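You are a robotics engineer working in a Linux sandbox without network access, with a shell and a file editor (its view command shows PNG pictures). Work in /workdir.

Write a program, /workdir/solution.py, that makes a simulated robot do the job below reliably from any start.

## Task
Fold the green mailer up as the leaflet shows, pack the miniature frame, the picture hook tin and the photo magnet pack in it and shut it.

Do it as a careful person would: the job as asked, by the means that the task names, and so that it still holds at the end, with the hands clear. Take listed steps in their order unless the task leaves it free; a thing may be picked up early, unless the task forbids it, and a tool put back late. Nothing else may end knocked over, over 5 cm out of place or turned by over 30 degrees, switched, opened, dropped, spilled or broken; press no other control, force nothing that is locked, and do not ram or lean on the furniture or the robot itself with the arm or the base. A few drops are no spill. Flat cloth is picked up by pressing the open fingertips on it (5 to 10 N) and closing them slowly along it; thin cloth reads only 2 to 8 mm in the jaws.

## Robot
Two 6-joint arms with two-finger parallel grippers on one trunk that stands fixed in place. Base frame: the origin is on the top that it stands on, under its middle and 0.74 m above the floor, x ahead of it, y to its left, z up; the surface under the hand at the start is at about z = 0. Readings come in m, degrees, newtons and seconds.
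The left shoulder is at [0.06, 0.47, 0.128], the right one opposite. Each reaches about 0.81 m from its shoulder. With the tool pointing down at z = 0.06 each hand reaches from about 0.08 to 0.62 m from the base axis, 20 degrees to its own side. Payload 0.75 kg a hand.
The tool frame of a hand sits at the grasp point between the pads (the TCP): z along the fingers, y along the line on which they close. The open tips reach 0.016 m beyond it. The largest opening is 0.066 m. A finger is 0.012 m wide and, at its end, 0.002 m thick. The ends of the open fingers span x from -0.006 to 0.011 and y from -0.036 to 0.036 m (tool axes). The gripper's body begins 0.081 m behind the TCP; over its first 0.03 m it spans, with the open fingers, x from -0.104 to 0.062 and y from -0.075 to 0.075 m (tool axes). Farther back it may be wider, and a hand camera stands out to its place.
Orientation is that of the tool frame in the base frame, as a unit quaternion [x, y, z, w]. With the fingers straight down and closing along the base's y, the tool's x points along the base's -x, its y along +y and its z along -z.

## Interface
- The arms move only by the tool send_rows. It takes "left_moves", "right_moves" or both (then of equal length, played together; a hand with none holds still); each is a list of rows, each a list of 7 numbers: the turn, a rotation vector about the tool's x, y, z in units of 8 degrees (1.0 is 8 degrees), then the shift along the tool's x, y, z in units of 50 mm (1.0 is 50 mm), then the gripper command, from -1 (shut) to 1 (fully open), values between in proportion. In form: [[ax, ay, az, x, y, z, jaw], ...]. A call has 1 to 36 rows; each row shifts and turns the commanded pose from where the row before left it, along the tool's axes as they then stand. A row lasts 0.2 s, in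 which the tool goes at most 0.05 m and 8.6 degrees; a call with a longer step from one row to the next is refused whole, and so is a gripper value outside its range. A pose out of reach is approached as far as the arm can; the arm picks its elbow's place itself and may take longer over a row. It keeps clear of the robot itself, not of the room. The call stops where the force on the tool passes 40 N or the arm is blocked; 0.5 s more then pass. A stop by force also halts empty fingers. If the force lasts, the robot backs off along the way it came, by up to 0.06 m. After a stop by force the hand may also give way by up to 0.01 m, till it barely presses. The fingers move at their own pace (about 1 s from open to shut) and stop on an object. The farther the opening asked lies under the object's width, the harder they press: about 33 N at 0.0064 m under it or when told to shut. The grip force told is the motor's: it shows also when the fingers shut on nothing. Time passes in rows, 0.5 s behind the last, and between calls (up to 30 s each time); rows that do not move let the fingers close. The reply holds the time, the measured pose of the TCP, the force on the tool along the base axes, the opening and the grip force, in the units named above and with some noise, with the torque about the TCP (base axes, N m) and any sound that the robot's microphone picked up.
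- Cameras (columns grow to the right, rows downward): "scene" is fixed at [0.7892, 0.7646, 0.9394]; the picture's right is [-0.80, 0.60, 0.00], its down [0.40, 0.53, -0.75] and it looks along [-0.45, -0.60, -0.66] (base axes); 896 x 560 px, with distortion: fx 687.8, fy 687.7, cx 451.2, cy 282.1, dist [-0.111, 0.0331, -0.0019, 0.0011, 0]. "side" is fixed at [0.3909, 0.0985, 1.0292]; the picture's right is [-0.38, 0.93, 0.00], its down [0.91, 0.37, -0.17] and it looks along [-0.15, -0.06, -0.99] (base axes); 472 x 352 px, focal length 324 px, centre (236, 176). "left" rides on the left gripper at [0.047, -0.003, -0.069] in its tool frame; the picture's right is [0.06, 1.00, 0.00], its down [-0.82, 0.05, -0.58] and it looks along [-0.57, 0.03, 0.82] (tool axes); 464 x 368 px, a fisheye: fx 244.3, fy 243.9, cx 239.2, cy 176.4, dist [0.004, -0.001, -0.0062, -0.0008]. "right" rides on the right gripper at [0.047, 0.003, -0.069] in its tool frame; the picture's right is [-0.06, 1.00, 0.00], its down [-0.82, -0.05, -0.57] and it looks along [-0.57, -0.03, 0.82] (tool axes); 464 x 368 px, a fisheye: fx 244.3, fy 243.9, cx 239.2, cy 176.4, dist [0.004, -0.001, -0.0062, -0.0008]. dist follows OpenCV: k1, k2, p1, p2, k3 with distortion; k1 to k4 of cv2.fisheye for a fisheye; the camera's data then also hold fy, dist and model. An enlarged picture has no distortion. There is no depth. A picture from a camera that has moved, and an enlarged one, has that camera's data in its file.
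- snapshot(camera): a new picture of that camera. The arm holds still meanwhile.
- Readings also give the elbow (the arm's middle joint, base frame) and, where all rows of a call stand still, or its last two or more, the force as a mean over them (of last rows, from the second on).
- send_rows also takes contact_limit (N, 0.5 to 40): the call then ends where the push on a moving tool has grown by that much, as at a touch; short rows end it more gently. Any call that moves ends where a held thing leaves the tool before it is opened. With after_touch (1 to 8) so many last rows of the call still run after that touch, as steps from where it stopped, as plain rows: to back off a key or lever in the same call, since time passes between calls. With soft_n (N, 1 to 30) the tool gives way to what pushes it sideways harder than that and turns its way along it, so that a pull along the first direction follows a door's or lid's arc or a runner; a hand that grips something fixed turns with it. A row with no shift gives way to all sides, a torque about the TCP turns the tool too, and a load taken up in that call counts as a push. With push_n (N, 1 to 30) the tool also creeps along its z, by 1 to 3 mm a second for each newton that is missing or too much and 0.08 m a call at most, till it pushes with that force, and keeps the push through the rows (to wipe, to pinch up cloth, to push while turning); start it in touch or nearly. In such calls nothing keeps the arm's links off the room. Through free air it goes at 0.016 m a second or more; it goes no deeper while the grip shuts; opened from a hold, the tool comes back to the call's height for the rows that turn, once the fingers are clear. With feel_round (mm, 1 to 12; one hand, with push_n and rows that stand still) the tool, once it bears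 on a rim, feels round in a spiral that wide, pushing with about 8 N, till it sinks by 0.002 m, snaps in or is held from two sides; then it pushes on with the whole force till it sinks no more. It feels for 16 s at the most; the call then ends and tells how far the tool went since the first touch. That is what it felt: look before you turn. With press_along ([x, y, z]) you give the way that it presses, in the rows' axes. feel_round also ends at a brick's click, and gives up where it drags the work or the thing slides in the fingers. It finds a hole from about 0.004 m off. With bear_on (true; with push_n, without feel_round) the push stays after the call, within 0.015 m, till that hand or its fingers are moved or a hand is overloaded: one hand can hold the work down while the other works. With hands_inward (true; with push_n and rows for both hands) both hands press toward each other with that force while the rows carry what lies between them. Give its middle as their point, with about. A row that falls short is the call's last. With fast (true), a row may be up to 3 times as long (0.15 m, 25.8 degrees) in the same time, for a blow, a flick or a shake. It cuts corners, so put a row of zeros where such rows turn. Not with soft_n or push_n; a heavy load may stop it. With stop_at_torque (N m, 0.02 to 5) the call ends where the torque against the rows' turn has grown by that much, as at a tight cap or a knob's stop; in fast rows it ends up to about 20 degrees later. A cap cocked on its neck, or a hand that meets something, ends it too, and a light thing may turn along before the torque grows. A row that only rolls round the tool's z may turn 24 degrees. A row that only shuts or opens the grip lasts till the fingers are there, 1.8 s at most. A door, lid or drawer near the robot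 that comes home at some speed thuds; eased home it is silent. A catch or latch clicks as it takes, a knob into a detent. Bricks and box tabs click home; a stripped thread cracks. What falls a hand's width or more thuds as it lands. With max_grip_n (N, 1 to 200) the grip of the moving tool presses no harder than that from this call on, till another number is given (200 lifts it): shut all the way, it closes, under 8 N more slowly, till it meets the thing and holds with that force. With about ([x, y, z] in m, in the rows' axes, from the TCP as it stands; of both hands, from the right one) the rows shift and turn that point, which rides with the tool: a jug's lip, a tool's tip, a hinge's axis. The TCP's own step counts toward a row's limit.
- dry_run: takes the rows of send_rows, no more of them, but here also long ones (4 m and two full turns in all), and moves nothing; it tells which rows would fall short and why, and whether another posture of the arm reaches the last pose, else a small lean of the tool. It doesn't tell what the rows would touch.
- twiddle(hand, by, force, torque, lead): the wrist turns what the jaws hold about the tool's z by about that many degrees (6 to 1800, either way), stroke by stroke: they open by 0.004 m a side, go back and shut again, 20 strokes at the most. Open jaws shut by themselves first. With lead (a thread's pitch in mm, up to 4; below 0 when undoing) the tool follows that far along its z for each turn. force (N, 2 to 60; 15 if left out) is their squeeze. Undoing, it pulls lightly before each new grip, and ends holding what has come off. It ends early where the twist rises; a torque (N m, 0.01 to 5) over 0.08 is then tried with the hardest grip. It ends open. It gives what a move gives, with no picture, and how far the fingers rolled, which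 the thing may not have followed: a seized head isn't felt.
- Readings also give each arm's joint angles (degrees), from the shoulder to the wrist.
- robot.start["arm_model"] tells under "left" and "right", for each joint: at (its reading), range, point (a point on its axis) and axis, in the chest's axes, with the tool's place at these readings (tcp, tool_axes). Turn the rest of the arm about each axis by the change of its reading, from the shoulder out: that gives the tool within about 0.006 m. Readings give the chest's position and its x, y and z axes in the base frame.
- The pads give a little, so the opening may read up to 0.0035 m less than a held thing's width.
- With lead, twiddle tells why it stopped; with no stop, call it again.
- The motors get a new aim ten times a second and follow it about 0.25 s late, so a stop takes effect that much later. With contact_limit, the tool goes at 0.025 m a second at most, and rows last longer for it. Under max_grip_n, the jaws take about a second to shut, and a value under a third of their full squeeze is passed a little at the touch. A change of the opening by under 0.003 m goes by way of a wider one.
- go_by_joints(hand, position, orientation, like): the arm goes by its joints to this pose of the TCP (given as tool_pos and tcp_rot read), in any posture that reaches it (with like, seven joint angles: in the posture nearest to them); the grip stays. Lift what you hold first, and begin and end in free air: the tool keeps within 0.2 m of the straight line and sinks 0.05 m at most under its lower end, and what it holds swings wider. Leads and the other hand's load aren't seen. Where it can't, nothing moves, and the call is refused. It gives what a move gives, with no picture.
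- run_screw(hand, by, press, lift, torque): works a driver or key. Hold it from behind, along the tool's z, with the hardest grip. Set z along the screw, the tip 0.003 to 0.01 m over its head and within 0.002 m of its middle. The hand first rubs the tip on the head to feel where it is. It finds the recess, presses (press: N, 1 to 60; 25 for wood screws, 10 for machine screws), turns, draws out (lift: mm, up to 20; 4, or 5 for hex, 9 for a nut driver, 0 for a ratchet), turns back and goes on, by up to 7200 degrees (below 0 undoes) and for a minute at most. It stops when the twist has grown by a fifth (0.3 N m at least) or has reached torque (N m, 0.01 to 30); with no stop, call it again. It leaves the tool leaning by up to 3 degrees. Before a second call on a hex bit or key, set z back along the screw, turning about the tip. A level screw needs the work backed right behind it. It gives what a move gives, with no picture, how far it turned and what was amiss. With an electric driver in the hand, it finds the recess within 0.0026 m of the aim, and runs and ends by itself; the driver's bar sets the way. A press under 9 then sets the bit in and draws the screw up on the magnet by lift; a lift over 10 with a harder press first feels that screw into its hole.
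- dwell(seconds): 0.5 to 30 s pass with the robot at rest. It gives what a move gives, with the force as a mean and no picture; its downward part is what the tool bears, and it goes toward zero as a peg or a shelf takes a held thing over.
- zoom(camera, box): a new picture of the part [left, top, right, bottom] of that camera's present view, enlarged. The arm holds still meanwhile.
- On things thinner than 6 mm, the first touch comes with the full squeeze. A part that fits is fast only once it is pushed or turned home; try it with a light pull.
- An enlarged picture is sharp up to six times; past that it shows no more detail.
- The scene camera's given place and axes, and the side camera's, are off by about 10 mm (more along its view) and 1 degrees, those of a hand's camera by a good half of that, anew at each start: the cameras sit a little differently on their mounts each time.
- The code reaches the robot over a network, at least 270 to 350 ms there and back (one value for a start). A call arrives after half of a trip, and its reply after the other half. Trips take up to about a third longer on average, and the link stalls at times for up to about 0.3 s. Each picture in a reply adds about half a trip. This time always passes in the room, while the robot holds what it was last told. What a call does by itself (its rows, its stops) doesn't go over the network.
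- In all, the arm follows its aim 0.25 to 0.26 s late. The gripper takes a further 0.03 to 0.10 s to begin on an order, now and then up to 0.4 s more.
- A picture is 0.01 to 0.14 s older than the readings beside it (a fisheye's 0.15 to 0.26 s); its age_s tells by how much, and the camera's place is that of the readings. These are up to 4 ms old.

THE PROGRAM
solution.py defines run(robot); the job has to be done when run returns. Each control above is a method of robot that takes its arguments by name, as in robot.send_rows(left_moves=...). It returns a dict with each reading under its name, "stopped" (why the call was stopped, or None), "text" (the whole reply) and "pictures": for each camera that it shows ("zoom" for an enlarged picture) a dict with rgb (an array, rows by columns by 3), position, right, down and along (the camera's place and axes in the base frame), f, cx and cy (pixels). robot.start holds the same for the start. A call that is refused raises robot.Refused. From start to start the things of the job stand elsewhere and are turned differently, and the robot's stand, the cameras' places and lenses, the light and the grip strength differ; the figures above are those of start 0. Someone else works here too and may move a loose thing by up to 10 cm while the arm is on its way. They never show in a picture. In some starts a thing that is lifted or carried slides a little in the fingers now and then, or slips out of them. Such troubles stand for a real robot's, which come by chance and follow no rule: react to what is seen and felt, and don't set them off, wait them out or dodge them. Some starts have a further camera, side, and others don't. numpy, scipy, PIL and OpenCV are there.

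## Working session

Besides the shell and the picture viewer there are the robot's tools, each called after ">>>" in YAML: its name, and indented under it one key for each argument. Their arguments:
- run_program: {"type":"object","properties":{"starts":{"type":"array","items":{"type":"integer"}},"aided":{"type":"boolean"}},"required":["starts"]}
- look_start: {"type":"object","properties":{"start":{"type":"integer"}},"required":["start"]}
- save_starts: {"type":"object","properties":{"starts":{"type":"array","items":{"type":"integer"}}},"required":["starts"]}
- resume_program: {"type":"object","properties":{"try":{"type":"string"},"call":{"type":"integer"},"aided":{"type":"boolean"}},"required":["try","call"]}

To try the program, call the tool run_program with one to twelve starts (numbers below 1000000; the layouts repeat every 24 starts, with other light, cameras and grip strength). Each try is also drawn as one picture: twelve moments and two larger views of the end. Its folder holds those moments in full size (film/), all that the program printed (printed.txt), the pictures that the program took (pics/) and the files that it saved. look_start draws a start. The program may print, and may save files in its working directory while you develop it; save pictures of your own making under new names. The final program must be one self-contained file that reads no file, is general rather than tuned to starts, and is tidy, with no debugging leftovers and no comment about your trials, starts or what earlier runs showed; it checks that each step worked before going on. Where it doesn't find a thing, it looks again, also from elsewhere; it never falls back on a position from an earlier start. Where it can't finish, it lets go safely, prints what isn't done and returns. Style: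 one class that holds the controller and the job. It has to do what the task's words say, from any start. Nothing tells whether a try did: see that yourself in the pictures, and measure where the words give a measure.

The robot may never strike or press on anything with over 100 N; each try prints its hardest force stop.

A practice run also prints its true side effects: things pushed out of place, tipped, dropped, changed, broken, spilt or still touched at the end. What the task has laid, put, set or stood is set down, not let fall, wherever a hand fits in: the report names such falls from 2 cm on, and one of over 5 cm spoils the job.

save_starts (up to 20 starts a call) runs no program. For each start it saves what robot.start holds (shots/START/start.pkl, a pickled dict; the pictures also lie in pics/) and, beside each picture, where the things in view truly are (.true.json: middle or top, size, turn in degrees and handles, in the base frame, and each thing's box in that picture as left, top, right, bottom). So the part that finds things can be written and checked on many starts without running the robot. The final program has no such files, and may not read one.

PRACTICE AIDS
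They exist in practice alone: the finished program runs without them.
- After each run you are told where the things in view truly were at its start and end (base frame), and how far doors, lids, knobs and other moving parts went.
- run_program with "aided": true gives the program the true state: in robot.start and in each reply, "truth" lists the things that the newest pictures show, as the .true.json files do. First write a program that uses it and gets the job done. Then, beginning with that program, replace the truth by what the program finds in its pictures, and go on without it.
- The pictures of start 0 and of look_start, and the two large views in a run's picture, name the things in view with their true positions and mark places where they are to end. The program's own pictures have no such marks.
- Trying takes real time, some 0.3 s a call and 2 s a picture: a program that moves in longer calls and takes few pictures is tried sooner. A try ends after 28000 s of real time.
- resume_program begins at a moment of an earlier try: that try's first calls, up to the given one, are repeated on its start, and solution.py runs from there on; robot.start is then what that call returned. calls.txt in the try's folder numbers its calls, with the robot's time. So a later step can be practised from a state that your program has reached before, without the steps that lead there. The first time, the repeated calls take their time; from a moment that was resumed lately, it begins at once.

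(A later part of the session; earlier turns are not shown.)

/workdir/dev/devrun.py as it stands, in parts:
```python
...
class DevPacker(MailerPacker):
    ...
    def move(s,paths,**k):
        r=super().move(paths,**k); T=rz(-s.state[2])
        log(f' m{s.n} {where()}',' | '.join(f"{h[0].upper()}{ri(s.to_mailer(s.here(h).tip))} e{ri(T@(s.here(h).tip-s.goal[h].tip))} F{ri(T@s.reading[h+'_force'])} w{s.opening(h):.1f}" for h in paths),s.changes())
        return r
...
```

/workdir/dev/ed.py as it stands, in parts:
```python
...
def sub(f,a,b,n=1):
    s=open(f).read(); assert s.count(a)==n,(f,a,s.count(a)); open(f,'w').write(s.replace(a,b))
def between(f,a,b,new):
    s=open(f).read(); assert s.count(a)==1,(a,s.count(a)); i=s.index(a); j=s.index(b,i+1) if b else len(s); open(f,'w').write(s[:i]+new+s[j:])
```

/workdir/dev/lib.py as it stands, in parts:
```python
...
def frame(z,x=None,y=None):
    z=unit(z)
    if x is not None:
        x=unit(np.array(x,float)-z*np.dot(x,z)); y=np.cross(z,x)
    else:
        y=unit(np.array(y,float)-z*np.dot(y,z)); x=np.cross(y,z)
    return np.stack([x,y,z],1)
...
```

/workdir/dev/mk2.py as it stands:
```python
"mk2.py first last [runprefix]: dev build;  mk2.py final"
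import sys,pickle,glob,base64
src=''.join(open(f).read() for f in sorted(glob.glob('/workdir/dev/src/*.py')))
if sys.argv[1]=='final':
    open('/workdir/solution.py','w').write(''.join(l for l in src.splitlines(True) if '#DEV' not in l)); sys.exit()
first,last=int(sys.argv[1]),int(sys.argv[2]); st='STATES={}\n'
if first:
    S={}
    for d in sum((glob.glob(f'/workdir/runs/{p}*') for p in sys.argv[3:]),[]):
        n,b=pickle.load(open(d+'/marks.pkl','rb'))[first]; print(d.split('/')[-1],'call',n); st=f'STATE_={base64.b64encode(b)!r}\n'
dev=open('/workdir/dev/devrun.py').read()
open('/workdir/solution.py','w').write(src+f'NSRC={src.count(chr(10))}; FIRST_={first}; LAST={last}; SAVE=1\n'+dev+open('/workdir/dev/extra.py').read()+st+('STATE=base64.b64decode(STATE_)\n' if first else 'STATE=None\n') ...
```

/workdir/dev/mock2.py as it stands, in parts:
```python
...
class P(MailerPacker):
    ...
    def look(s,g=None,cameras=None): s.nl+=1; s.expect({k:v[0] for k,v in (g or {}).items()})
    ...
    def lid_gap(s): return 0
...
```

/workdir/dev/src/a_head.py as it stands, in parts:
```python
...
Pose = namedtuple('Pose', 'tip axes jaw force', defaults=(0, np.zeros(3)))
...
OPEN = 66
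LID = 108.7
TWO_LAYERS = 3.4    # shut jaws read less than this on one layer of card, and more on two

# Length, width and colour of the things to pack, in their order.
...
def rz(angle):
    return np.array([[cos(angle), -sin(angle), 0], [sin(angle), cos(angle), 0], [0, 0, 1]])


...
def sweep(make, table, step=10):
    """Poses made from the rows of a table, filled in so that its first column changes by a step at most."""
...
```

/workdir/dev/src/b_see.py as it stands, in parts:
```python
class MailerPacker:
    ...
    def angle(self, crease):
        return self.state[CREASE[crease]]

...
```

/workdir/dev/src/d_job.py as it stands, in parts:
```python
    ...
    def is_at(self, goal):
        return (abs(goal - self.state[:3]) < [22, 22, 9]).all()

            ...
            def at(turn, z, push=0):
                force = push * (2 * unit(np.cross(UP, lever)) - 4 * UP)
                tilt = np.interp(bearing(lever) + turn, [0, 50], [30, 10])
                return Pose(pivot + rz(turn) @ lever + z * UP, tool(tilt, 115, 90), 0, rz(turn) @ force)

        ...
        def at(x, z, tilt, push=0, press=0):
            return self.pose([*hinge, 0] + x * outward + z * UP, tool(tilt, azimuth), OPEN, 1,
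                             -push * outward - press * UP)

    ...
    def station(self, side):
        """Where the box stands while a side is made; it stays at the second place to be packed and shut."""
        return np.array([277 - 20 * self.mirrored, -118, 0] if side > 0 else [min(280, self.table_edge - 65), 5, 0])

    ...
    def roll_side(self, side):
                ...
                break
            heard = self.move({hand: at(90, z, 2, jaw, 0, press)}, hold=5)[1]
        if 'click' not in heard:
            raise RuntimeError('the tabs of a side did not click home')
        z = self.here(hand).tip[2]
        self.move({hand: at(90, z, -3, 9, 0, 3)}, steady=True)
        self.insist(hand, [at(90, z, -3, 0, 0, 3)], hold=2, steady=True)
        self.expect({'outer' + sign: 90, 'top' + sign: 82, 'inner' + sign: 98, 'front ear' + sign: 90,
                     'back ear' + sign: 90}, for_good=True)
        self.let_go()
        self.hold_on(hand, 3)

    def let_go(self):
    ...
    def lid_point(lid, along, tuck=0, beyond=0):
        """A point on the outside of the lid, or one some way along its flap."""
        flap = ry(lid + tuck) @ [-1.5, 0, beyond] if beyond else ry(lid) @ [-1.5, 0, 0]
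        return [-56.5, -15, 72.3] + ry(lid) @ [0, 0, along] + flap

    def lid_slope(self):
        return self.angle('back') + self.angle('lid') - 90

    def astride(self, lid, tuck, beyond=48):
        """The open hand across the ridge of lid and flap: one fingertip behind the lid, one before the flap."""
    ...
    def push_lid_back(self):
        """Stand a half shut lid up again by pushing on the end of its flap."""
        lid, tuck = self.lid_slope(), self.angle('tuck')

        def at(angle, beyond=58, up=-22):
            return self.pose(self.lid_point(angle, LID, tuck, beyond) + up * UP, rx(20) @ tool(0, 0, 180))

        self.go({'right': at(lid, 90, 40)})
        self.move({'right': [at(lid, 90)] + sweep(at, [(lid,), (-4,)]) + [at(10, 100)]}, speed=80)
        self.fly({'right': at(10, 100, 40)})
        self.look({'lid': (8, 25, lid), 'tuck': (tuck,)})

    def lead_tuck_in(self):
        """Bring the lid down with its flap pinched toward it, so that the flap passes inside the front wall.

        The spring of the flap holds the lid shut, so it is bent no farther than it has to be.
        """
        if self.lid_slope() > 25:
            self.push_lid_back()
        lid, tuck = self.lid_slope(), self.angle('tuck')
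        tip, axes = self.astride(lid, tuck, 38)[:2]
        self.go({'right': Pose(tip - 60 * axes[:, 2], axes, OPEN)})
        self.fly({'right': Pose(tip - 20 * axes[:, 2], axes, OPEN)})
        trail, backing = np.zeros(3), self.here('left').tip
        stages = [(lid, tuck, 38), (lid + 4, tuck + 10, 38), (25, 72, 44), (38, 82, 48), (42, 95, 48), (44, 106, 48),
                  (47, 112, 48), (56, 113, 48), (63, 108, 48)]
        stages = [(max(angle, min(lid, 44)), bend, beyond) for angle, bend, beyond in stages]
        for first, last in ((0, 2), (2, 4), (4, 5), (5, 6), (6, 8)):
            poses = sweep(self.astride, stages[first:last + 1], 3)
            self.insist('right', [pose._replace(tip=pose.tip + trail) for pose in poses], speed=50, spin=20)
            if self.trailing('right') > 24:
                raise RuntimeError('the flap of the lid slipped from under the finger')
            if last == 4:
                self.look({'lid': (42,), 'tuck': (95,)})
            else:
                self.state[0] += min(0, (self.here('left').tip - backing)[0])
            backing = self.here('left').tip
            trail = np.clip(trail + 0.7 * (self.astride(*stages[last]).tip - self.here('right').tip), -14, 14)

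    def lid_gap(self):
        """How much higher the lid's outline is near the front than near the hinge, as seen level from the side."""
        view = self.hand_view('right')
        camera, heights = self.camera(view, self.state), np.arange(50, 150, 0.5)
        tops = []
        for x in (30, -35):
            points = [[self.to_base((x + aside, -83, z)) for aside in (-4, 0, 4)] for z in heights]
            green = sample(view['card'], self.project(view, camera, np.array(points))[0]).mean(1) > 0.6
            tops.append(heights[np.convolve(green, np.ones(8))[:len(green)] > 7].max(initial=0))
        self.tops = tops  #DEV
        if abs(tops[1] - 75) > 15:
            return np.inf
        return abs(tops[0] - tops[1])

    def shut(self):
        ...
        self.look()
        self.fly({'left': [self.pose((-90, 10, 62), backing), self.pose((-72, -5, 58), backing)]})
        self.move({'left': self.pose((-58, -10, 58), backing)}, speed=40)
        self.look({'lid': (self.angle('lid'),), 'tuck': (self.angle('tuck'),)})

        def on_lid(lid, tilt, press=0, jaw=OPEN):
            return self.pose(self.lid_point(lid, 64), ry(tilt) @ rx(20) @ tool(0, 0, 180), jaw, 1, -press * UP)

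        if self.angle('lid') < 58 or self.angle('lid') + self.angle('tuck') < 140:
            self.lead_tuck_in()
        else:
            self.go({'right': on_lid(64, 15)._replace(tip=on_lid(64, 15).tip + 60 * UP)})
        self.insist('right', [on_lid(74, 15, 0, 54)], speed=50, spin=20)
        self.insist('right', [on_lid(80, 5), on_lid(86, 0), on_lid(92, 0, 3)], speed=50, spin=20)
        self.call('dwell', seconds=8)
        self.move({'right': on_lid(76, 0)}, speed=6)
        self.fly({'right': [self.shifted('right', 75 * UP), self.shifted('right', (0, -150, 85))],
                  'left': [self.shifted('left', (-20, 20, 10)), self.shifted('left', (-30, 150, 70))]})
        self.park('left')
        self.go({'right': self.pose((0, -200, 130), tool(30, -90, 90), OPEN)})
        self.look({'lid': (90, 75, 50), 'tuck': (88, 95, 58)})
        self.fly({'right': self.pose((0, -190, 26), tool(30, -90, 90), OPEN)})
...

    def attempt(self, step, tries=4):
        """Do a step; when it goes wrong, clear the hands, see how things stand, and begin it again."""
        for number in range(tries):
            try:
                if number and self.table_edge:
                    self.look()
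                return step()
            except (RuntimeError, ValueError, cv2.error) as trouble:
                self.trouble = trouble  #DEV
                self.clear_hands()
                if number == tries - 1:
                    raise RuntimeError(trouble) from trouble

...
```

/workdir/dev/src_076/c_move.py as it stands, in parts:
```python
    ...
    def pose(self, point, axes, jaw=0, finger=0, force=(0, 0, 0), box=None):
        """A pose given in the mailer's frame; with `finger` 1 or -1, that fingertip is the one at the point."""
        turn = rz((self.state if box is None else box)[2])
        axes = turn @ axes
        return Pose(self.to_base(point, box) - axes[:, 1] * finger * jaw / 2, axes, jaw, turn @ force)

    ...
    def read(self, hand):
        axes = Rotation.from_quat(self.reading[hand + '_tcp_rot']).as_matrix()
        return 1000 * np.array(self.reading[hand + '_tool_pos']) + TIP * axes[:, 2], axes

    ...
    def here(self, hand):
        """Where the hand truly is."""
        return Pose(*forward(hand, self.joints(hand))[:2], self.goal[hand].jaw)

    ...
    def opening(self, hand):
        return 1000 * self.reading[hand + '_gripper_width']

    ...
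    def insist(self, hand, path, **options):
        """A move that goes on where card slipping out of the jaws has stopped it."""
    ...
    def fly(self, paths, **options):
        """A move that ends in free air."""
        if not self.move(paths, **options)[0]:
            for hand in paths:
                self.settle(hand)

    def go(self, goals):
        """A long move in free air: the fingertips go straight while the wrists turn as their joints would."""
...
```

```bash
cd /workdir; awk '/== 13/,0' runs/079_start45/log.txt | cut -c1-220 | head -60; echo; for s in 46 26 47 27 29 31 33 38 41 42 43; do echo "--- $s"; awk '/== 13/,0' runs/079_start$s/log.txt | grep -i -A1 "look" | cut -c1-200| sed -n 7,12p; done
```

```text
== 13 shutting the lid
L560 free_box:1496 slr 293/12/151 err [ 0.7 -0.8 -0.5] slack [0.2, 0.1]  
 m562 shut:1776 L[-99,156,105] e[1,6,-5] F[-1,-4,-1] w0.0 
L565 shut:1777 slr 329/25/193 err [ 0.6 -0.6 -0.4] slack [1.6, 0.1]  
 m566 shut:1778 L[-70,-6,61] e[2,-1,3] F[-1,6,2] w0.0 
 m567 shut:1779 L[-62,-12,58] e[-4,-2,0] F[-3,6,2] w0.0 box[280,15,1]
L570 shut:1780 slr 265/18/183 err [ 1.   0.1 -0.1] slack [0.7, 0.1] lid:0(0) tuck:51(51?) 
 m571 lead_tuck_in:1739 R[-76,-40,246] e[-2,-4,-11] F[-3,-8,-4] w66.1 
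 m572 lead_tuck_in:1740 R[-67,-21,221] e[0,1,1] F[0,1,4] w66.1 box[281,15,1]
 m573 lead_tuck_in:1747 R[2,-12,167] e[1,3,6] F[-1,1,5] w66.1 i-=96 i+=97 B=91 lid=18 tuck=82 box[281,16,1]
 m574 lead_tuck_in:1747 R[25,-15,126] e[8,2,10] F[-1,-2,4] w62.3 lid=45 tuck=89 box[282,16,1]
L577 lead_tuck_in:1751 slr 210/23/240 err [ 0.7  0.1 -0. ] slack [1.6, 0.8] lid:45(46) tuck:88(90) 
 m578 lead_tuck_in:1747 R[22,-17,114] e[11,-1,8] F[-2,-5,2] w58.7 lid=53 tuck=94 box[278,16,1]
 m579 lead_tuck_in:1747 R[21,-16,110] e[15,-1,9] F[-4,-6,1] w54.7 lid=57 tuck=101
 m580 lead_tuck_in:1747 R[27,-16,90] e[16,-2,10] F[-6,-7,1] w60.7 lid=68 tuck=95 box[274,16,0]
  STOP shut:1789 stopped in row 4 (left hand): the held thing left the tool; the commanded pose is now the measured one
 m581 shut:1789 R[36,-18,96] e[0,0,0] F[-6,-9,0] w57.2 lid=69 tuck=82
 m582 shut:1789 R[35,-17,81] e[4,-2,-3] F[10,9,2] w54.4 lid=82 tuck=64 box[272,17,-1]
 m583 shut:1790 R[35,-12,81] e[-5,3,10] F[-3,-6,24] w66.1 lid=87 tuck=40 box[273,18,-1]
 m585 shut:1792 R[35,-13,86] e[-3,2,-4] F[2,3,-2] w66.1 lid=84 tuck=45 box[273,19,-1]
 m586 shut:1793 R[34,-164,169] e[-4,1,-6] F[5,6,1] w66.1 | L[-93,136,126] e[3,2,-2] F[2,-8,-2] w0.0 lid=55 box[274,19,-1]
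 m588 park:959 L[-6,427,219] e[0,-7,-1] F[-4,0,-5] w66.1 tuck=48
 m589 shut:1796 R[4,-201,131] e[4,-1,1] F[5,4,0] w66.1 
L592 shut:1797 slr 403/24/181 err [ 0.  -1.   0.7] slack [0.4, 1.5] F:97(91) lid:53(55) tuck:47(48) 
 m593 shut:1798 R[-1,-189,26] e[-1,1,0] F[2,1,3] w66.1 
GAP 45.0 [np.float64(132.0), np.float64(87.0)] lid 54.6 tuck 47.5
 m597 shut:1801 R[-2,-210,127] e[-2,0,-3] F[1,0,-5] w66.1 
 m598 park:959 R[-1,-463,222] e[5,5,2] F[-5,0,-4] w66.1 
L601 shut:1804 slr 310/10/150 err [ 0.1 -0.4  0.5] slack [0.4, 0.1] lid:54(55?) tuck:47(48?) w-:86(92) 
TROUBLE RuntimeError('the lid did not stay shut') ['shut:1805']
 m603 clear_hands:1823 L[-11,424,221] e[0,0,0] F[-4,0,-3] w66.1 
 m604 clear_hands:1823 R[0,-464,223] e[0,0,0] F[-3,1,-5] w66.1 
 m605 clear_hands:1829 L[-11,424,221] e[1,0,1] F[-2,0,-2] w66.1 
 m606 clear_hands:1829 L[-10,425,221] e[1,0,1] F[-2,1,-2] w66.1 
 m607 clear_hands:1829 R[0,-465,223] e[0,-1,1] F[-2,1,-4] w66.1 
 m608 clear_hands:1829 R[0,-464,223] e[0,0,1] F[0,-1,-1] w66.1 
L611 attempt:1838 slr 313/13/146 err [-0.  -0.3  0.6] slack [0.3, 0.0] w-:85(92) 
 m613 shut:1776 L[-99,160,99] e[1,10,-11] F[-2,-6,-1] w0.0 
L616 shut:1777 slr 326/31/186 err [-0.1 -0.3  0.3] slack [1.3, 0.1] F:97(91) w-:85(92) 
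 m617 shut:1778 L[-73,-3,56] e[-1,2,-2] F[-2,6,3] w0.0 
 m618 shut:1779 L[-61,-13,60] e[-3,-3,2] F[-2,7,3] w0.0 box[274,19,0]
L621 shut:1780 slr 263/46/179 err [ 0.9 -0.9 -0.7] slack [1.4, 0.1] lid:53(54) tuck:48(48?) w-:85(92) 
 m622 push_lid_back:1725 R[116,-17,151] e[-5,-2,-4] F[-8,-10,-4] w0.0 
 m623 push_lid_back:1726 R[47,-14,209] e[1,1,-3] F[-8,-11,-6] w0.0 lid=12 tuck=52 box[280,13,-5]
 m624 push_lid_back:1727 R[47,-16,270] e[1,-1,-4] F[-8,-12,-8] w0.0 
L627 push_lid_back:1728 slr 254/42/260 err [ 0.2 -0.3 -0.4] slack [0.7, 2.0] lid:11(12) tuck:51(52) 
 m628 lead_tuck_in:1739 R[-41,-34,244] e[-3,1,-2] F[3,12,5] w66.1 
 m629 lead_tuck_in:1740 R[-28,-22,209] e[4,0,1] F[0,1,4] w66.1 
 m630 lead_tuck_in:1747 R[0,-15,165] e[-1,0,3] F[0,1,5] w66.1 lid=31 tuck=62
 m631 lead_tuck_in:1747 R[22,-15,121] e[4,0,4] F[1,-1,4] w66.1 lid=55 tuck=78 box[277,14,-6]
L634 lead_tuck_in:1751 slr 223/42/202 err [ 1.  -0.1 -0.2] slack [0.8, 0.7] F:99(91) lid:54(55) tuck:77(78) w+:133(91) 
 m635 lead_tuck_in:1747 R[22,-16,115] e[10,-2,4] F[-3,-9,0] w58.3 lid=57 tuck=96 box[276,15,-6]
 m636 lead_tuck_in:1747 R[21,-15,113] e[15,-2,7] F[-1,-8,2] w54.9 lid=59 tuck=102 box[273,16,-6]
 m637 lead_tuck_in:1747 R[30,-15,91] e[20,-2,9] F[1,-6,2] w57.4 lid=74 tuck=90 box[267,18,-7]
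 m638 shut:1789 R[38,-16,91] e[7,-1,6] F[8,11,1] w54.7 tuck=81 box[268,18,-7]
 m639 shut:1790 R[42,-16,82] e[1,-1,10] F[1,0,17] w65.9 lid=87 tuck=45 box[271,18,-7]
 m641 shut:1792 R[40,-16,93] e[2,-1,4] F[0,1,-5] w65.9 lid=76 tuck=50 box[273,18,-7]
 m642 shut:1793 R[36,-166,174] e[-2,-1,0] F[5,7,0] w65.7 | L[-80,137,128] e[0,-3,0] F[0,-7,0] w0.0 lid=54
 m644 park:959 L[-46,427,221] e[2,-7,1] F[-4,0,-5] w66.1 
 m645 shut:1796 R[3,-200,130] e[3,0,0] F[4,7,1] w65.7 

--- 46
--- 26
--- 47
--- 27
--- 29
--- 31
--- 33
--- 38
--- 41
--- 42
--- 43
```

```bash
cd /workdir; cat dev/devrun.py | cut -c1-200; cat dev/extra.py | head -30; cat dev/ed.py
```

```text
import pickle,time,traceback,inspect,base64
LOG=open('log.txt','w')
def log(*a): print(*a,file=LOG,flush=True)
def ri(v): return str(np.round(v).astype(int).tolist()).replace(' ','')
def short(n):
    w=n.split()[2:]; g={'right':'+','left':'-'}.get(w[0],''); w=' '.join(w[1:] if g else w)
    return {'front wall':'front','back wall':'back','front ear':'front ear','back ear':'back ear','lid wing':'wing','outer wall':'outer','wall top':'top','inner wall':'inner','lid':'lid','tuck flap':'
AB=lambda n:n.replace('front ear','fe').replace('back ear','be').replace('front','F').replace('back','B').replace('outer','o').replace('inner','i').replace('top','t').replace('wing','w')
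def where():
    f=[x for x in inspect.stack(0)[1:] if x.lineno<NSRC and x.function not in('move','fly','go','insist','play','call','<lambda>','land','look')]
    return ' '.join(f'{x.function}:{x.lineno}' for x in f[:1])
class DevPacker(MailerPacker):
    def __init__(s,robot):
        s.fresh=set(); s.lastpic=-9; s.n=0; s.tr={}; s.ta={}; s.last={}
        if STATE and robot.start['time']>1:
            s.mirrored=False; s.robot=robot; s.reading=robot.start; d=pickle.loads(STATE); s.__dict__.update(d)
            s.goal={h:Pose(*g) for h,g in s.goal.items()}; s.holder=s.holder and (s.holder[0],Pose(*s.holder[1]))
            if 'limits' not in d: s.limits={n:(s.angle(n),)*2 if CREASE[n] in s.locked else (-75,170) for n in CREASE}
        else: super().__init__(robot)
        s.marks={}; s.pics=[]; s.looks=[]; s.take(robot.start); s.mirrored and s.__dict__.update(reading=mirror(robot.start))
    def mark(s,name):
        d={k:v for k,v in s.__dict__.items() if k not in('robot','reading','marks','pics','looks','views')}; d['goal']={h:tuple(g) for h,g in s.goal.items()}; d['holder']=s.holder and (s.holder[0],tup
        d['scene']={k:v for k,v in s.scene.items() if k!='rgb'}|{'rgb':np.zeros(s.scene['rgb'].shape[:2]+(0,))}
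        s.marks[name]=(s.n,pickle.dumps(d)); pickle.dump(s.marks,open('marks.pkl','wb')); log('MARK',name,s.n,'t',round(s.reading['time']),'cpu',round(time.process_time()),'real',time.strftime('%H:%M'
    def take(s,r):
        if s.mirrored and 'truth' in r: r=dict(r,truth=[dict(t,name=t['name'].replace('left','L_').replace('right','left').replace('L_','right'),**({'centre':[t['centre'][0],-t['centre'][1],t['centre'
        if 'truth' in r: s.fresh=(s.fresh if 'pictures' in r and r['pictures'] and s.n-s.lastpic==1 else set())|{short(t['name']) for t in r['truth'] if 'now' in t and t['name'].startswith('green mail
        if r.get('pictures'): s.lastpic=s.n
        for t in r.get('truth',[]):
            s.tr[t['name']]=t
            if 'now' in t and t['name'].startswith('green mailer '): s.ta[short(t['name'])]=t['now']
    def call(s,control,**k):
        try: r=super().call(control,**k)
        except RuntimeError as e: s.n+=REFUSED_COUNTS; log('  REFUSED',where(),str(e)[:200]); raise
        s.n+=control!='dry_run' or DRY_COUNTS; s.take(r)
        if r.get('stopped'): log('  STOP',where(),r['stopped'][:110])
        for l in r['text'].split('\n'):
            if 'heard' in l or 'short' in l: log('  TEXT',l[:140])
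        return r
    def truebox(s):
        m=s.tr.get('green mailer'); return np.array([m['centre'][0]*1000,m['centre'][1]*1000,wrap(m['yaw']-90)]) if m else s.state[:3].copy()
    def changes(s):
        now=dict(s.ta); m=s.tr.get('green mailer'); o=[f'{AB(k)}={v:.0f}' for k,v in now.items() if abs(v-s.last.get(k,0))>=1.5 and s.last.update({k:v}) is None]
        if m:
            b=ri(s.truebox())+(f" tilt{m['tilt']}" if m['tilt'] else '')
            if b!=s.last.get('box'): o.append('box'+b); s.last['box']=b
        return ' '.join(o)
    def move(s,paths,**k):
        r=super().move(paths,**k); T=rz(-s.state[2])
        log(f' m{s.n} {where()}',' | '.join(f"{h[0].upper()}{ri(s.to_mailer(s.here(h).tip))} e{ri(T@(s.here(h).tip-s.goal[h].tip))} F{ri(T@s.reading[h+'_force'])} w{s.opening(h):.1f}" for h in paths),
        return r
    def track(s,views,guesses):
        x0=s.state.copy(); b=super().track(views,guesses); x=b.state; s.views=(views,x); d=x[:3]-s.truebox()
        log(f'L{s.n} {where()}',''.join(v['name'][0] for v in views),f"{b.hits}/{b.misses}/{b.stray}",'err',d.round(1),'slack',[round(float(np.linalg.norm(x[49+6*i:52+6*i])),1) for i,v in enumerate(vi
            ' '.join(f"{AB(n)}:{x[i]:.0f}({s.ta.get(n,0):.0f}{'' if n in s.fresh else '?'})" for n,i in CREASE.items() if n in guesses or (n in s.fresh and abs(x[i]-s.ta[n])>5)),s.changes())
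        s.save(views,dict(x0=x0,guesses=guesses,x=x)); return b
    def save(s,views,d):
        if SAVE: pickle.dump(d|dict(limits=dict(s.limits),edge=s.table_edge,ta=dict(s.ta),box=s.truebox(),tr={n:s.tr.get(n) for n in THINGS},mounts=s.mounts,scene={k:v for k,v in s.scene.items() if k!
            views=[{k:v[k] for k in('name','focal','centre','size','joints','reading') if k in v}|{'jpg':cv2.imencode('.jpg',v['rgb'][...,::-1],[cv2.IMWRITE_JPEG_QUALITY,93,cv2.IMWRITE_JPEG_SAMPLING_F
    def view_of(s,name,picture):
        v=super().view_of(name,picture); v['reading']={k:x for k,x in s.reading.items() if k.startswith(HANDS)}; return v
    def add_view(s,views,state,view):
        n=len(views); x=super().add_view(views,state,view); m=view.get('match'); log(f' cal{s.n}',view['name'],m and (int(m['hits']),int(m['misses'])),'' if len(views)>n else 'REJECTED'); s.save([view
    def survey(s):
        super().survey(); log('CAL err',(s.state[:3]-s.truebox()).round(1),'edge',s.table_edge,'L',s.state[19:31].round(1),'R',s.state[31:43].round(1))
    def find_thing(s,view,name,*a):
        p=super().find_thing(view,name,*a); t=s.tr.get(name)
        log(f'T{s.n}',view['name'],name,p if p is None else p.round(),round(s.score,2),t and p is not None and ('err',(p[:2]-np.array(t['centre'][:2])*1000).round(1),wrap(p[2]-t['yaw'],180))); s.save(
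    def clear_hands(s):
        e=s.__dict__.pop('trouble',None); log('TROUBLE',repr(e)[:200],e and [f'{f.name}:{f.lineno}' for f in traceback.extract_tb(e.__traceback__)[1:] if f.lineno<NSRC]); s.shot(); super().clear_hands
    def probe(s,on_lid): pass
    def setup(s,first): pass
    def shot(s):
        v=s.scene_view(s.to_base((0,0,50)),260); cv2.imwrite(f'shot{s.n:04d}.jpg',v['rgb'][...,::-1])
REFUSED_COUNTS=0; DRY_COUNTS=1
def run(robot):
    s=DevPacker(robot); steps=s.steps(); FIRST=FIRST_*(robot.start['time']>1); s.setup(FIRST)
    try:
        for i in range(FIRST,min(LAST+1,len(steps))):
            log('==',i,steps[i][0]); s.attempt(steps[i][1]); s.mark(i+1)
        log('DONE',{AB(k):round(v) for k,v in s.ta.items()},[(ri(s.to_mailer(np.array(s.tr[n]['centre'])*1000))) for n in THINGS if n in s.tr])
    except Exception as e:
        log('FAILED',repr(e)[:200],[f'{f.name}:{f.lineno}' for f in traceback.extract_tb(e.__traceback__)[1:] if f.lineno<NSRC]); s.shot()
def lid_gap(s):
    g=MailerPacker.lid_gap(s); log('GAP',g,s.tops,'lid',s.ta.get('lid'),'tuck',s.ta.get('tuck')); s.save([s.hand_view('right')],dict(x0=s.state.copy(),x=s.state.copy(),gap=g)); return g
DevPacker.lid_gap=lid_gap
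A,B,C,D,E=[f'/workdir/dev/src/{x}.py' for x in('a_head','b_see','c_move','d_job','e_run')]
def sub(f,a,b,n=1):
    s=open(f).read(); assert s.count(a)==n,(f,a,s.count(a)); open(f,'w').write(s.replace(a,b))
def between(f,a,b,new):
    s=open(f).read(); assert s.count(a)==1,(a,s.count(a)); i=s.index(a); j=s.index(b,i+1) if b else len(s); open(f,'w').write(s[:i]+new+s[j:])
```

```bash
cd /workdir; for s in 46 26 47 27 29 31 33 38 41 42 43; do echo "--- $s"; awk '/== 13/,0' runs/079_start$s/log.txt | grep -E "lead_tuck_in:17(47|51)|shut:1789|GAP" | cut -c1-170| sed -n 3,9p; done
```

```text
--- 46
L508 lead_tuck_in:1751 slr 244/27/105 err [-2.3 -3.1  0. ] slack [0.3, 1.0] lid:43(45) tuck:92(94) 
 m509 lead_tuck_in:1747 R[21,-15,116] e[9,0,7] F[-6,-9,0] w55.4 lid=50 tuck=103 box[272,15,2]
 m510 lead_tuck_in:1747 R[19,-16,110] e[11,-1,7] F[-5,-8,0] w54.5 lid=53 tuck=109 box[271,14,2]
 m511 lead_tuck_in:1747 R[23,-15,89] e[9,-1,8] F[-9,-8,2] w59.1 lid=64 tuck=111 box[270,15,2]
  STOP shut:1789 stopped in row 2 (right hand): the held thing left the tool; the commanded pose is now the measured one
 m512 shut:1789 R[25,-16,92] e[0,0,0] F[-7,-9,0] w56.2 tuck=109 box[270,15,1]
 m513 shut:1789 R[30,-14,83] e[-1,1,-1] F[8,8,3] w52.4 F=88 lid=78 tuck=99 box[270,16,2]
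--- 26
L528 lead_tuck_in:1751 slr 305/17/122 err [ 5.6 -0.7 -0.5] slack [0.5, 0.8] lid:42(43) tuck:100(100) 
 m529 lead_tuck_in:1747 R[23,-16,116] e[8,2,9] F[-4,-6,1] w57.4 lid=49 tuck=103
 m530 lead_tuck_in:1747 R[17,-15,109] e[8,2,8] F[-5,-8,0] w57.6 lid=52 tuck=109 box[273,20,3]
 m531 lead_tuck_in:1747 R[24,-16,90] e[7,1,10] F[-3,-4,5] w59.4 lid=65 box[272,20,3]
 m532 shut:1789 R[31,-12,94] e[0,3,10] F[6,7,1] w53.8 lid=69 tuck=103 box[275,21,3]
GAP 0.5 [np.float64(75.5), np.float64(75.0)] lid 91.3 tuck 88.3
--- 47
L507 lead_tuck_in:1751 slr 277/49/106 err [-1.5 -0.3 -0.5] slack [0.4, 0.7] lid:42(42) tuck:96(98) 
 m508 lead_tuck_in:1747 R[21,-16,115] e[5,1,7] F[-5,-8,0] w58.5 lid=49 tuck=103 box[278,18,3]
 m509 lead_tuck_in:1747 R[20,-16,109] e[8,0,7] F[-5,-7,0] w54.4 lid=54 tuck=107 box[275,18,2]
 m510 lead_tuck_in:1747 R[25,-16,90] e[7,-1,8] F[-8,-10,4] w57.1 lid=66 tuck=105 box[274,18,1]
 m511 shut:1789 R[32,-14,93] e[1,1,9] F[7,9,3] w54.7 lid=70 tuck=103 box[276,19,2]
GAP 0.0 [np.float64(76.0), np.float64(76.0)] lid 91.3 tuck 88.3
--- 27
L511 lead_tuck_in:1751 slr 259/23/91 err [4.2 5.7 0.8] slack [0.6, 0.1] lid:46(46) tuck:90(91) 
 m512 lead_tuck_in:1747 R[20,-15,114] e[7,1,7] F[-5,-8,1] w57.2 lid=53 tuck=99 box[267,9,1]
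 m513 lead_tuck_in:1747 R[19,-15,111] e[10,1,9] F[-5,-6,1] w54.6 lid=55 tuck=105 box[266,9,0]
 m514 lead_tuck_in:1747 R[23,-15,91] e[7,1,11] F[-9,-10,4] w57.1 lid=66 tuck=107 box[265,9,0]
  STOP shut:1789 stopped in row 4 (right hand): the held thing left the tool; the commanded pose is now the measured one
 m515 shut:1789 R[26,-14,96] e[0,0,0] F[-9,-9,-2] w53.1 lid=70 tuck=104 box[267,10,0]
 m516 shut:1789 R[31,-13,86] e[0,2,2] F[8,9,2] w53.2 lid=78 tuck=100
--- 29
L511 lead_tuck_in:1751 slr 232/42/152 err [4.7 2.  0.6] slack [0.2, 1.1] lid:45(45) tuck:94(96) w+:137(92) 
 m512 lead_tuck_in:1747 R[22,-15,115] e[8,1,6] F[-5,-9,0] w58.8 lid=49 tuck=103
 m513 lead_tuck_in:1747 R[17,-14,111] e[8,2,7] F[-5,-10,0] w54.1 lid=51 tuck=110 box[267,7,-2]
 m514 lead_tuck_in:1747 R[24,-14,91] e[7,3,10] F[-6,-6,2] w56.8 lid=65 tuck=106 box[266,8,-1]
 m515 shut:1789 R[34,-12,94] e[3,3,9] F[5,8,1] w54.6 lid=70 tuck=104 box[269,8,0]
GAP 0.0 [np.float64(75.5), np.float64(75.5)] lid 91.3 tuck 88.3
--- 31
L521 lead_tuck_in:1751 slr 286/33/127 err [-4.7  5.7  0.5] slack [1.1, 1.2] lid:40(42) tuck:95(97) 
 m522 lead_tuck_in:1747 R[22,-15,115] e[7,1,8] F[-2,-3,2] w58.2 lid=50 tuck=102 box[286,10,2]
 m523 lead_tuck_in:1747 R[19,-16,109] e[8,0,8] F[-5,-8,0] w54.7 lid=55 tuck=106 box[281,10,2]
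 m524 lead_tuck_in:1747 R[25,-15,91] e[8,0,10] F[-5,-7,5] w59.2 lid=66 tuck=104
  STOP shut:1789 stopped in row 4 (right hand): the held thing left the tool; the commanded pose is now the measured one
 m525 shut:1789 R[26,-14,95] e[0,0,0] F[-8,-8,-1] w53.4 F=86 box[282,11,2]
 m526 shut:1789 R[31,-13,85] e[0,2,1] F[8,9,4] w52.8 lid=78 tuck=98
--- 33
L552 lead_tuck_in:1751 slr 264/30/107 err [2.3 1.5 0.1] slack [1.1, 0.9] lid:44(44) tuck:94(95) 
 m553 lead_tuck_in:1747 R[22,-16,116] e[9,-1,8] F[-4,-7,0] w56.1 lid=51 tuck=102 box[267,14,1]
 m554 lead_tuck_in:1747 R[21,-17,111] e[13,-2,8] F[-4,-8,0] w54.6 lid=53 tuck=108 box[266,14,1]
 m555 lead_tuck_in:1747 R[22,-15,90] e[8,-1,9] F[-6,-9,2] w57.6 lid=65 tuck=113 box[265,15,1]
  STOP shut:1789 stopped in row 3 (right hand): the held thing left the tool; the commanded pose is now the measured one
 m556 shut:1789 R[27,-16,92] e[0,0,0] F[-5,-8,0] w57.3 lid=67 tuck=106 box[264,14,0]
 m557 shut:1789 R[30,-14,84] e[-1,1,0] F[8,8,5] w53.9 F=86 lid=78 tuck=98 box[264,15,0]
--- 38
L539 lead_tuck_in:1751 slr 225/32/90 err [4.8 2.1 0.5] slack [0.5, 0.9] lid:49(48) tuck:79(81) 
 m540 lead_tuck_in:1747 R[24,-18,114] e[11,-1,7] F[-3,-6,1] w58.3 lid=54 tuck=94 box[279,3,-2]
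 m541 lead_tuck_in:1747 R[21,-17,110] e[15,-3,8] F[-2,-8,2] w54.7 tuck=106 box[278,3,-2]
 m542 lead_tuck_in:1747 R[18,-12,89] e[7,1,8] F[-2,-5,2] w55.8 lid=64 tuck=120 box[278,5,-2]
 m543 shut:1789 R[29,-13,92] e[-1,2,8] F[3,6,1] w54.6 lid=69 tuck=105 box[281,5,-1]
GAP 0.5 [np.float64(75.0), np.float64(74.5)] lid 91.3 tuck 88.3
--- 41
L497 lead_tuck_in:1751 slr 274/58/80 err [-1.7 -2.9  0.4] slack [1.6, 0.4] lid:42(43) tuck:97(98) w+:132(91) 
 m498 lead_tuck_in:1747 R[21,-16,115] e[7,0,6] F[-5,-6,1] w57.8 lid=48 tuck=104 box[275,18,1]
 m499 lead_tuck_in:1747 R[20,-16,110] e[9,0,7] F[-5,-7,0] w53.9 lid=51 tuck=110 box[273,19,1]
 m500 lead_tuck_in:1747 R[24,-15,91] e[8,0,8] F[-8,-10,2] w57.6 lid=63 box[273,20,0]
  STOP shut:1789 stopped in row 3 (right hand): the held thing left the tool; the commanded pose is now the measured one
 m501 shut:1789 R[28,-16,93] e[0,0,0] F[-7,-8,-1] w56.6 tuck=105 box[272,20,0]
 m502 shut:1789 R[31,-15,84] e[0,0,0] F[8,8,3] w53.9 lid=77 tuck=99 box[273,20,0]
--- 42
L527 lead_tuck_in:1751 slr 178/26/129 err [ 2.1 -4.5 -1.2] slack [0.3, 0.5] lid:46(47) tuck:89(91) 
 m528 lead_tuck_in:1747 R[22,-19,114] e[10,-2,7] F[-5,-9,0] w58.4 lid=53 tuck=99 box[278,18,1]
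 m529 lead_tuck_in:1747 R[20,-18,110] e[12,-3,7] F[-6,-10,-1] w54.5 tuck=109
 m530 lead_tuck_in:1747 R[24,-15,90] e[11,-2,9] F[-5,-7,4] w59.3 lid=66 box[277,20,1]
  STOP shut:1789 stopped in row 3 (right hand): the held thing left the tool; the commanded pose is now the measured one
 m531 shut:1789 R[28,-15,94] e[0,0,0] F[-8,-8,-1] w57.3 F=87 tuck=104 box[276,20,1]
  STOP shut:1789 stopped in row 1 (right hand): the held thing left the tool; the commanded pose is now the measured one
--- 43
L532 lead_tuck_in:1751 slr 286/35/111 err [ 4.3 -0.8 -0.9] slack [0.2, 1.4] lid:45(44) tuck:95(97) 
 m533 lead_tuck_in:1747 R[22,-15,116] e[7,2,6] F[-2,-2,2] w56.8 lid=48 tuck=105
 m534 lead_tuck_in:1747 R[17,-15,111] e[7,2,7] F[-5,-9,1] w53.2 lid=50 tuck=113 box[276,12,-1]
 m535 lead_tuck_in:1747 R[25,-14,90] e[7,3,8] F[-7,-10,2] w57.7 lid=65 tuck=109 F=89 box[276,13,-1]
 m536 shut:1789 R[32,-11,94] e[1,4,9] F[7,10,3] w54.5 lid=69 tuck=105 box[279,15,0]
GAP 1.0 [np.float64(75.0), np.float64(74.0)] lid 91.3 tuck 88.3
```

```bash
cd /workdir; grep -n "def clamp(" solution.py; for s in 45 46 26 47 27 29 31 33 38 41 42 43; do echo "$s: $(grep -E ' clamp:' runs/079_start$s/log.txt | grep -oE 'clamp:[0-9]+|w[0-9.]+ ' | paste - - | awk -F'[:\t]' '{a[$2]=a[$2] " " $3} END{n=0; for(k in a) if(k+0>n) n=k+0; print a[n-1], "|", a[n]}')"; done; for s in 45 46 26 47 27 29 31 33 38 41 42 43; do echo "$s F: $(awk '/== 8/,0' runs/079_start$s/log.txt | grep -oE ' F=[0-9]+' | sort -u | tr -d '\n') B: $(awk '/== 8/,0' runs/079_start$s/log.txt | grep -oE ' B=[0-9]+' | sort -u | tr -d '\n') est: $(awk '/== 8/,0' runs/079_start$s/log.txt | grep -oE ' [FB]:[0-9]+\([0-9]+' | sort -u | tr -d '\n')"; done
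```

```text
1363:    def clamp(self, hand, spot, axes, jaw, height, ahead=0):
45:  w1.8  |  w1.8 
46:  w1.9  |  w1.9 
26:  w1.8  |  w1.8 
47:  w2.0  |  w2.0 
27:  w1.9  |  w1.9 
29:  w1.8  |  w1.8 
31:  w2.2  |  w2.2 
33:  w1.9  |  w1.9 
38:  w1.9  |  w1.9 
41:  w2.0  |  w2.0 
42:  w1.8  |  w1.8 
43:  w1.8  |  w1.8 
45 F:  F=90 B:  B=86 B=87 B=91 est:  F:97(91 F:98(91 F:99(91
46 F:  F=83 F=88 F=89 B:  B=85 B=87 B=89 B=91 est: 
26 F:  F=88 F=89 B:  B=85 B=87 B=91 est: 
47 F:  F=88 B:  B=85 B=87 B=89 B=91 est: 
27 F:  F=90 B:  B=84 B=86 B=87 B=89 B=91 est: 
29 F:  F=87 F=90 B:  B=83 B=86 B=91 est:  F:98(90
31 F:  F=83 F=86 F=88 B:  B=87 B=91 est: 
33 F:  F=83 F=86 F=87 F=89 B:  B=86 B=88 B=91 est: 
38 F:  F=89 F=91 B:  B=87 B=89 B=91 est:  B:95(90 B:96(90 B:97(90 B:99(90
41 F:  F=83 F=88 B:  B=85 B=89 B=91 est: 
42 F:  F=87 F=88 F=90 B:  B=87 B=88 B=91 est: 
43 F:  F=87 F=89 F=91 B:  B=85 B=87 B=91 est: 
```

```bash
cd /workdir; for s in 45 46 26 47 27 29 31 33 38 41 42 43; do echo "$s: $(grep -E ' clamp:137[23]' runs/079_start$s/log.txt | grep -oE 'clamp:[0-9]+|w[0-9.]+ ' | sed 's/clamp:13//' | tr '\n' ' ')"; done; sed -n 1363,1376p solution.py; grep -E "clamp:|TROUBLE|^==" runs/079_start38/log.txt | cut -c1-200 | tail -42 | head -24
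```

```text
45: 72 w24.1  73 w2.0  72 w24.1  73 w1.8  
46: 72 w24.6  73 w2.2  72 w23.5  73 w1.9  
26: 72 w24.4  73 w2.0  72 w24.2  73 w1.8  
47: 72 w24.1  73 w2.4  72 w24.5  73 w2.0  
27: 72 w23.9  73 w2.0  72 w24.0  73 w1.9  
29: 72 w24.4  73 w2.1  72 w24.3  73 w1.8  
31: 72 w24.3  73 w2.2  72 w23.7  73 w2.2  
33: 72 w24.5  73 w2.0  72 w24.1  73 w1.9  
38: 72 w23.5  73 w0.0  72 w24.0  73 w1.9  72 w24.1  73 w1.9  
41: 72 w24.0  73 w2.2  72 w23.6  73 w2.0  
42: 72 w24.2  73 w2.1  72 w24.2  73 w1.8  
43: 72 w24.4  73 w2.1  72 w23.8  73 w1.8  
    def clamp(self, hand, spot, axes, jaw, height, ahead=0):
        """Hold the box by a wall; coming down `ahead` of it keeps the hand from brushing the flap of the lid."""
        def at(z, jaw, ahead=0):
            return self.pose((spot[0] + ahead, spot[1], z), axes, jaw)

        self.go({hand: at(115, jaw, ahead)})
        self.look()
        self.fly({hand: at(84, jaw, ahead)})
        self.fly({hand: at(84, jaw)})
        self.move({hand: at(height, jaw)}, speed=100)
        self.insist(hand, [at(height, 0)], hold=3, steady=True)
        self.move({hand: at(height, 0)._replace(force=-6 * UP)}, steady=True)
        self.hold_on(hand, 6)

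== 0 finding the mailer
== 1 creasing the front wall
== 2 raising the back wall
== 3 raising the front wall
== 4 folding in the left ears
== 5 rolling the left side
== 6 folding in the right ears
== 7 rolling the right side
== 8 packing the miniature frame
== 9 packing the picture hook tin
== 10 packing the photo magnet pack
== 11 bending the flap of the lid
 m422 clamp:1368 R[90,-59,107] e[-1,-9,-8] F[-6,-10,-2] w23.8 
L425 clamp:1369 slr 249/27/116 err [4.7 0.5 0.9] slack [1.2, 1.0] B:97(90) lid:-15(-0) 
 m426 clamp:1370 R[94,-50,100] e[4,0,16] F[0,1,4] w23.8 
 m427 clamp:1371 R[58,-49,71] e[1,1,-13] F[8,11,3] w23.6 box[262,18,-3]
 m428 clamp:1372 R[60,-54,37] e[3,-4,-1] F[3,1,5] w23.5 F=91 box[254,19,-5]
 m429 clamp:1373 R[55,-52,34] e[-1,-2,-4] F[0,0,4] w0.0 
 m430 clamp:1374 R[54,-54,25] e[-3,-4,-13] F[-1,-2,1] w0.0 
== 12 folding in the wings
TROUBLE RuntimeError('the box did not follow the hand') ['fold_wings:1695', 'fold_in:1813', '<lambda>:1695', 'fold_wing:1664', 'carry:1486']
 m460 clamp:1368 R[94,-58,107] e[3,-8,-8] F[-3,-9,-2] w24.0 
L462 clamp:1369 sr 166/16/133 err [5.1 0.9 0.3] slack [1.3]  
 m463 clamp:1370 R[91,-50,84] e[1,0,0] F[0,0,3] w24.0 
```

```bash
cd /workdir; cp -r dev/src dev/src_079; cat > /tmp/e.py <<'EOF'
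exec(open('/workdir/dev/ed.py').read())
sub(D,"""        self.insist(hand, [at(height, 0)], hold=3, steady=True)
""","""        self.insist(hand, [at(height, 0)], hold=3, steady=True)
        if self.opening(hand) < ONE_LAYER:
            raise RuntimeError('the fingers missed the wall of the box')
""")
sub(A,"TWO_LAYERS = 3.4    # shut jaws read less than this on one layer of card, and more on two\n",
      "ONE_LAYER, TWO_LAYERS = 0.9, 3.4    # the least that shut jaws read on so much card\n")
sub(D,"""                     'back ear' + sign: 90}, for_good=True)
""","""                     'back ear' + sign: 90}, for_good=True)
        if side < 0:
            self.limits.update(front=(82, 92), back=(84, 92))
""")
between(D,"    def lead_tuck_in(self):","    def lid_gap(self):",'''    def lead_tuck_in(self):
        """Bring the lid down with its flap pinched toward it, so that the flap passes inside the front wall.

        The spring of the flap holds the lid shut, so it is bent no farther than it has to be.
        """
        lid, tuck = self.lid_slope(), self.angle('tuck')
        tip, axes = self.astride(lid, tuck, 38)[:2]
        self.go({'right': Pose(tip - 60 * axes[:, 2], axes, OPEN)})
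        self.fly({'right': Pose(tip - 20 * axes[:, 2], axes, OPEN)})
        stages = [(lid, tuck, 38), (lid + 4, tuck + 10, 38), (25, 72, 44), (38, 82, 48), (42, 95, 48), (44, 106, 48),
                  (47, 112, 48), (56, 113, 48), (63, 108, 48)]
        stages = [(max(angle, min(lid, 44)), bend, beyond) for angle, bend, beyond in stages]
        trail, bias, backing = np.zeros(3), np.zeros(3), self.here('left').tip

        def follow(first, last):
            nonlocal trail, backing
            poses = sweep(self.astride, stages[first:last + 1], 3)
            self.insist('right', [pose._replace(tip=pose.tip + trail + bias) for pose in poses], speed=50, spin=20)
            if self.here('right').tip[2] > self.goal['right'].tip[2] + 20:
                raise RuntimeError('the flap of the lid slipped from under the finger')
            if last == 4:
                self.look({'lid': (42,), 'tuck': (95,)})
            else:
                self.state[0] += min(0, (self.here('left').tip - backing)[0])
            backing = self.here('left').tip
            trail = np.clip(trail + 0.7 * (self.astride(*stages[last]).tip + bias - self.here('right').tip), -14, 14)

        for leg in (0, 2), (2, 4), (4, 5), (5, 6):
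            follow(*leg)
        for _ in range(3):
            x, _, z = self.tuck_end()
            if x < 53:
                break
            bias += rz(self.state[2]) @ np.clip([48 - x, 0, max(0, 82 - z)], -10, 10)
            follow(6, 6)
        follow(6, 8)

    def tuck_end(self):
        """Where the end of the pinched flap is seen to be, in the mailer's frame."""
        box = self.state[:3].copy()
        self.look({'lid': (52,), 'tuck': (106,)})
        self.state[:3] = box
        return self.lid_point(self.lid_slope(), LID, self.angle('tuck'), 64)

''')
sub(D,"""        self.look({'lid': (8, 25, lid), 'tuck': (tuck,)})
""","""        self.look({'lid': (8, 25, lid), 'tuck': (tuck,)})
        if not self.is_at(self.station(-1)):
            raise RuntimeError('the box was pushed out of place')
""")
sub(D,"""        if self.angle('lid') < 58 or self.angle('lid') + self.angle('tuck') < 140:
            self.lead_tuck_in()
""","""        if self.angle('lid') < 58 or self.angle('lid') + self.angle('tuck') < 140:
            if self.lid_slope() > 25:
                self.push_lid_back()
                self.move({'left': self.pose((-58, -10, 58), backing)}, speed=40)
            self.lead_tuck_in()
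""")
sub(D,"def attempt(self, step, tries=4):","def attempt(self, step, tries=6):")
EOF
python3 /tmp/e.py; python3 dev/mk2.py 0 13; awk 'length>120' dev/src/*.py; cat dev/mock2.py | cut -c1-220 | head -60
```

```text
"offline run on ideal arms over layouts: reach, limits, collisions"
import os,sys,pickle,json,glob,traceback; os.chdir('/tmp')
exec(compile(''.join(open(f).read() for f in sorted(glob.glob('/workdir/dev/src/*.py'))),'sol','exec'))
from scipy.spatial import cKDTree
_c=open('/workdir/dev/chk.py').read(); _n={'np':np}; exec(_c[_c.index('def grid'):_c.index('def pdist')],_n)
_h=_n['hand'](0); _r=np.random.RandomState(0); C0=np.vstack(list(_h.values())); _k=_r.rand(len(C0))<0.15; FG=(np.sign(C0[:,1])*(np.arange(len(C0))<len(_h['fing'])))[_k]; C0=C0[_k]
def ri(v): return str(np.round(v).astype(int).tolist()).replace(' ','')
def segd(P,a,b): u=np.clip((P-a)@(b-a)/((b-a)@(b-a)),0,1); return np.linalg.norm(P-a-u[:,None]*(b-a),axis=1).min()
SEEN={}
class Mock:
    Refused=KeyError
    def cloud(m,h): p,R=m.P[h]; return (C0+np.outer(FG,[0,m.jaw[h]/2,0])+[0,0,15])@R.T+p
    def __init__(m,st):
        m.st=st; m.jaw={'left':66,'right':66}; m.start=pickle.load(open(f'/workdir/shots/{st}/start.pkl','rb')); m.T={t['name']:t for f in glob.glob(f'/workdir/shots/{st}/pics/*.true.json') for t in json.load(open(f))['t
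        m.q={h:np.delete(m.start[h+'_joint angles'],2) for h in HANDS}; m.P={h:(np.array(m.start[h+'_tool_pos'])*1000,Rotation.from_quat(m.start[h+'_tcp_rot']).as_matrix()) for h in HANDS}; m.n=0; m.t=0
    def reply(m):
        r={'time':m.t,'stopped':None,'text':'click','pictures':{'scene':0}}; m.n+=1; m.t+=1
        for h in HANDS: r.update({h+'_tool_pos':m.P[h][0]/1000,h+'_tcp_rot':Rotation.from_matrix(m.P[h][1]).as_quat(),h+'_joint angles':np.insert(m.q[h],2,0),h+'_force':np.zeros(3),h+'_gripper_width':0.052})
        return r
    def send_rows(m,left_moves=None,right_moves=None):
        Ws={h:{} for h in HANDS}
        for i in range(len(left_moves or right_moves)):
            m.t+=.2
            for h,rows in(('left',left_moves),('right',right_moves)):
                if not rows: continue
                r=rows[i]; W=Ws[h]; m.jaw[h]=(r[6]+1)*33
                p,R=m.P[h]; p=p+R@np.array(r[3:6])*50; R=R@rotation(np.array(r[:3])*8); m.P[h]=(p,R); q=inverse(h,p+TIP*R[:,2],R,m.q[h])
                low=lambda k,v,lim: W.__setitem__(k,min(W.get(k,999),round(v))) if v<lim else 0
                rr=np.hypot(*(p-200*R[:,2]-[60,470*SIDE[h],0])[:2])
                low('rmin',rr,175); low('rmax-',-rr,-565); low('q5',abs(q[4]),14)
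                low(f'limit{np.argmin(np.minimum(q-JOINT_LOW,JOINT_HIGH-q))+1}',min((q-JOINT_LOW).min(),(JOINT_HIGH-q).min()),5); m.q[h]=q
                C=m.cloud(h); J=forward(h,q)[2]; low('self',segd(C[C0[:,0]<-60],J[2],J[3]),65)
                low('mast',(np.hypot(C[:,0],C[:,1])-np.where(C[:,2]<80,45,22)).min(),20); low('table',C[C0[:,2]<-70,2].min()+max(0,-(p+R[:,2]*TIP)[2]),8)
                if m.st==21:
                    Q=np.vstack([C]+[J[2]+(J[3]-J[2])*u+[35,0,0] for u in(.5,.75,1)]); n_=unit(np.cross([-69,-428,0],[120,-50,295])); n_*=-np.sign(n_[0]); Q=Q[(Q[:,2]<310)&(Q[:,1]<190)&(Q[:,1]>-320)]
                    if len(Q): low('leaflet',((Q-[497,160,0])@n_).min(),35)
                o=HANDS[h=='left']
                if np.linalg.norm(p-m.P[o][0])<330: low('hands',cKDTree(C).query(m.cloud(o))[0].min(),12)
        if os.environ.get("Q"): print(m.n,{h[0]:ri(m.q[h]) for h in HANDS})
        for h,W in Ws.items():
            for k,v in W.items(): SEEN.setdefault((' '.join(f'{f.name}:{f.lineno}' for f in traceback.extract_stack() if f.filename=='sol' and f.name not in('move','fly','go','play','call','insist','<lambda>')),h[0],k),[
        return m.reply()
    def go_by_joints(m,hand,position,orientation,like):
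        R=Rotation.from_quat(orientation).as_matrix(); m.P[hand]=(np.array(position)*1000,R); m.q[hand]=inverse(hand,m.P[hand][0]+TIP*R[:,2],R,np.delete(like,2)); return m.reply()
    def dry_run(m,**k): return {'text':'every row is in reach'}
    def dwell(m,seconds): return m.reply()
    def snapshot(m,camera): return m.reply()
class P(MailerPacker):
    nl=0
    def look(s,g=None,cameras=None): s.nl+=1; s.expect({k:v[0] for k,v in (g or {}).items()})
    def view_of(s,n,p): return {'name':n}
    def hand_view(s,h): return {'name':h}
    def scene_view(s,*a): return {'name':'scene'}
    def search(s,*a): t=s.robot.T['green mailer']; k=1-2*s.mirrored; return np.array([t['centre'][0]*1000,k*t['centre'][1]*1000,k*wrap(t['yaw']-90)])
    def add_view(s,V,x,v): V.append(v); return x.copy()
    def calibrate(s,V,x,*a): return Fit(x,0,0,0)
    def lid_gap(s): return 0
    def find_table_edge(s,V): return [340,420,460][s.robot.st%3]
    def find_thing(s,v,n,*a):
        t=s.robot.T.get(n) or s.robot.T['picture hook tin']; k=1-2*s.mirrored; return np.array([t['centre'][0]*1000,k*t['centre'][1]*1000,k*t['yaw']])
```

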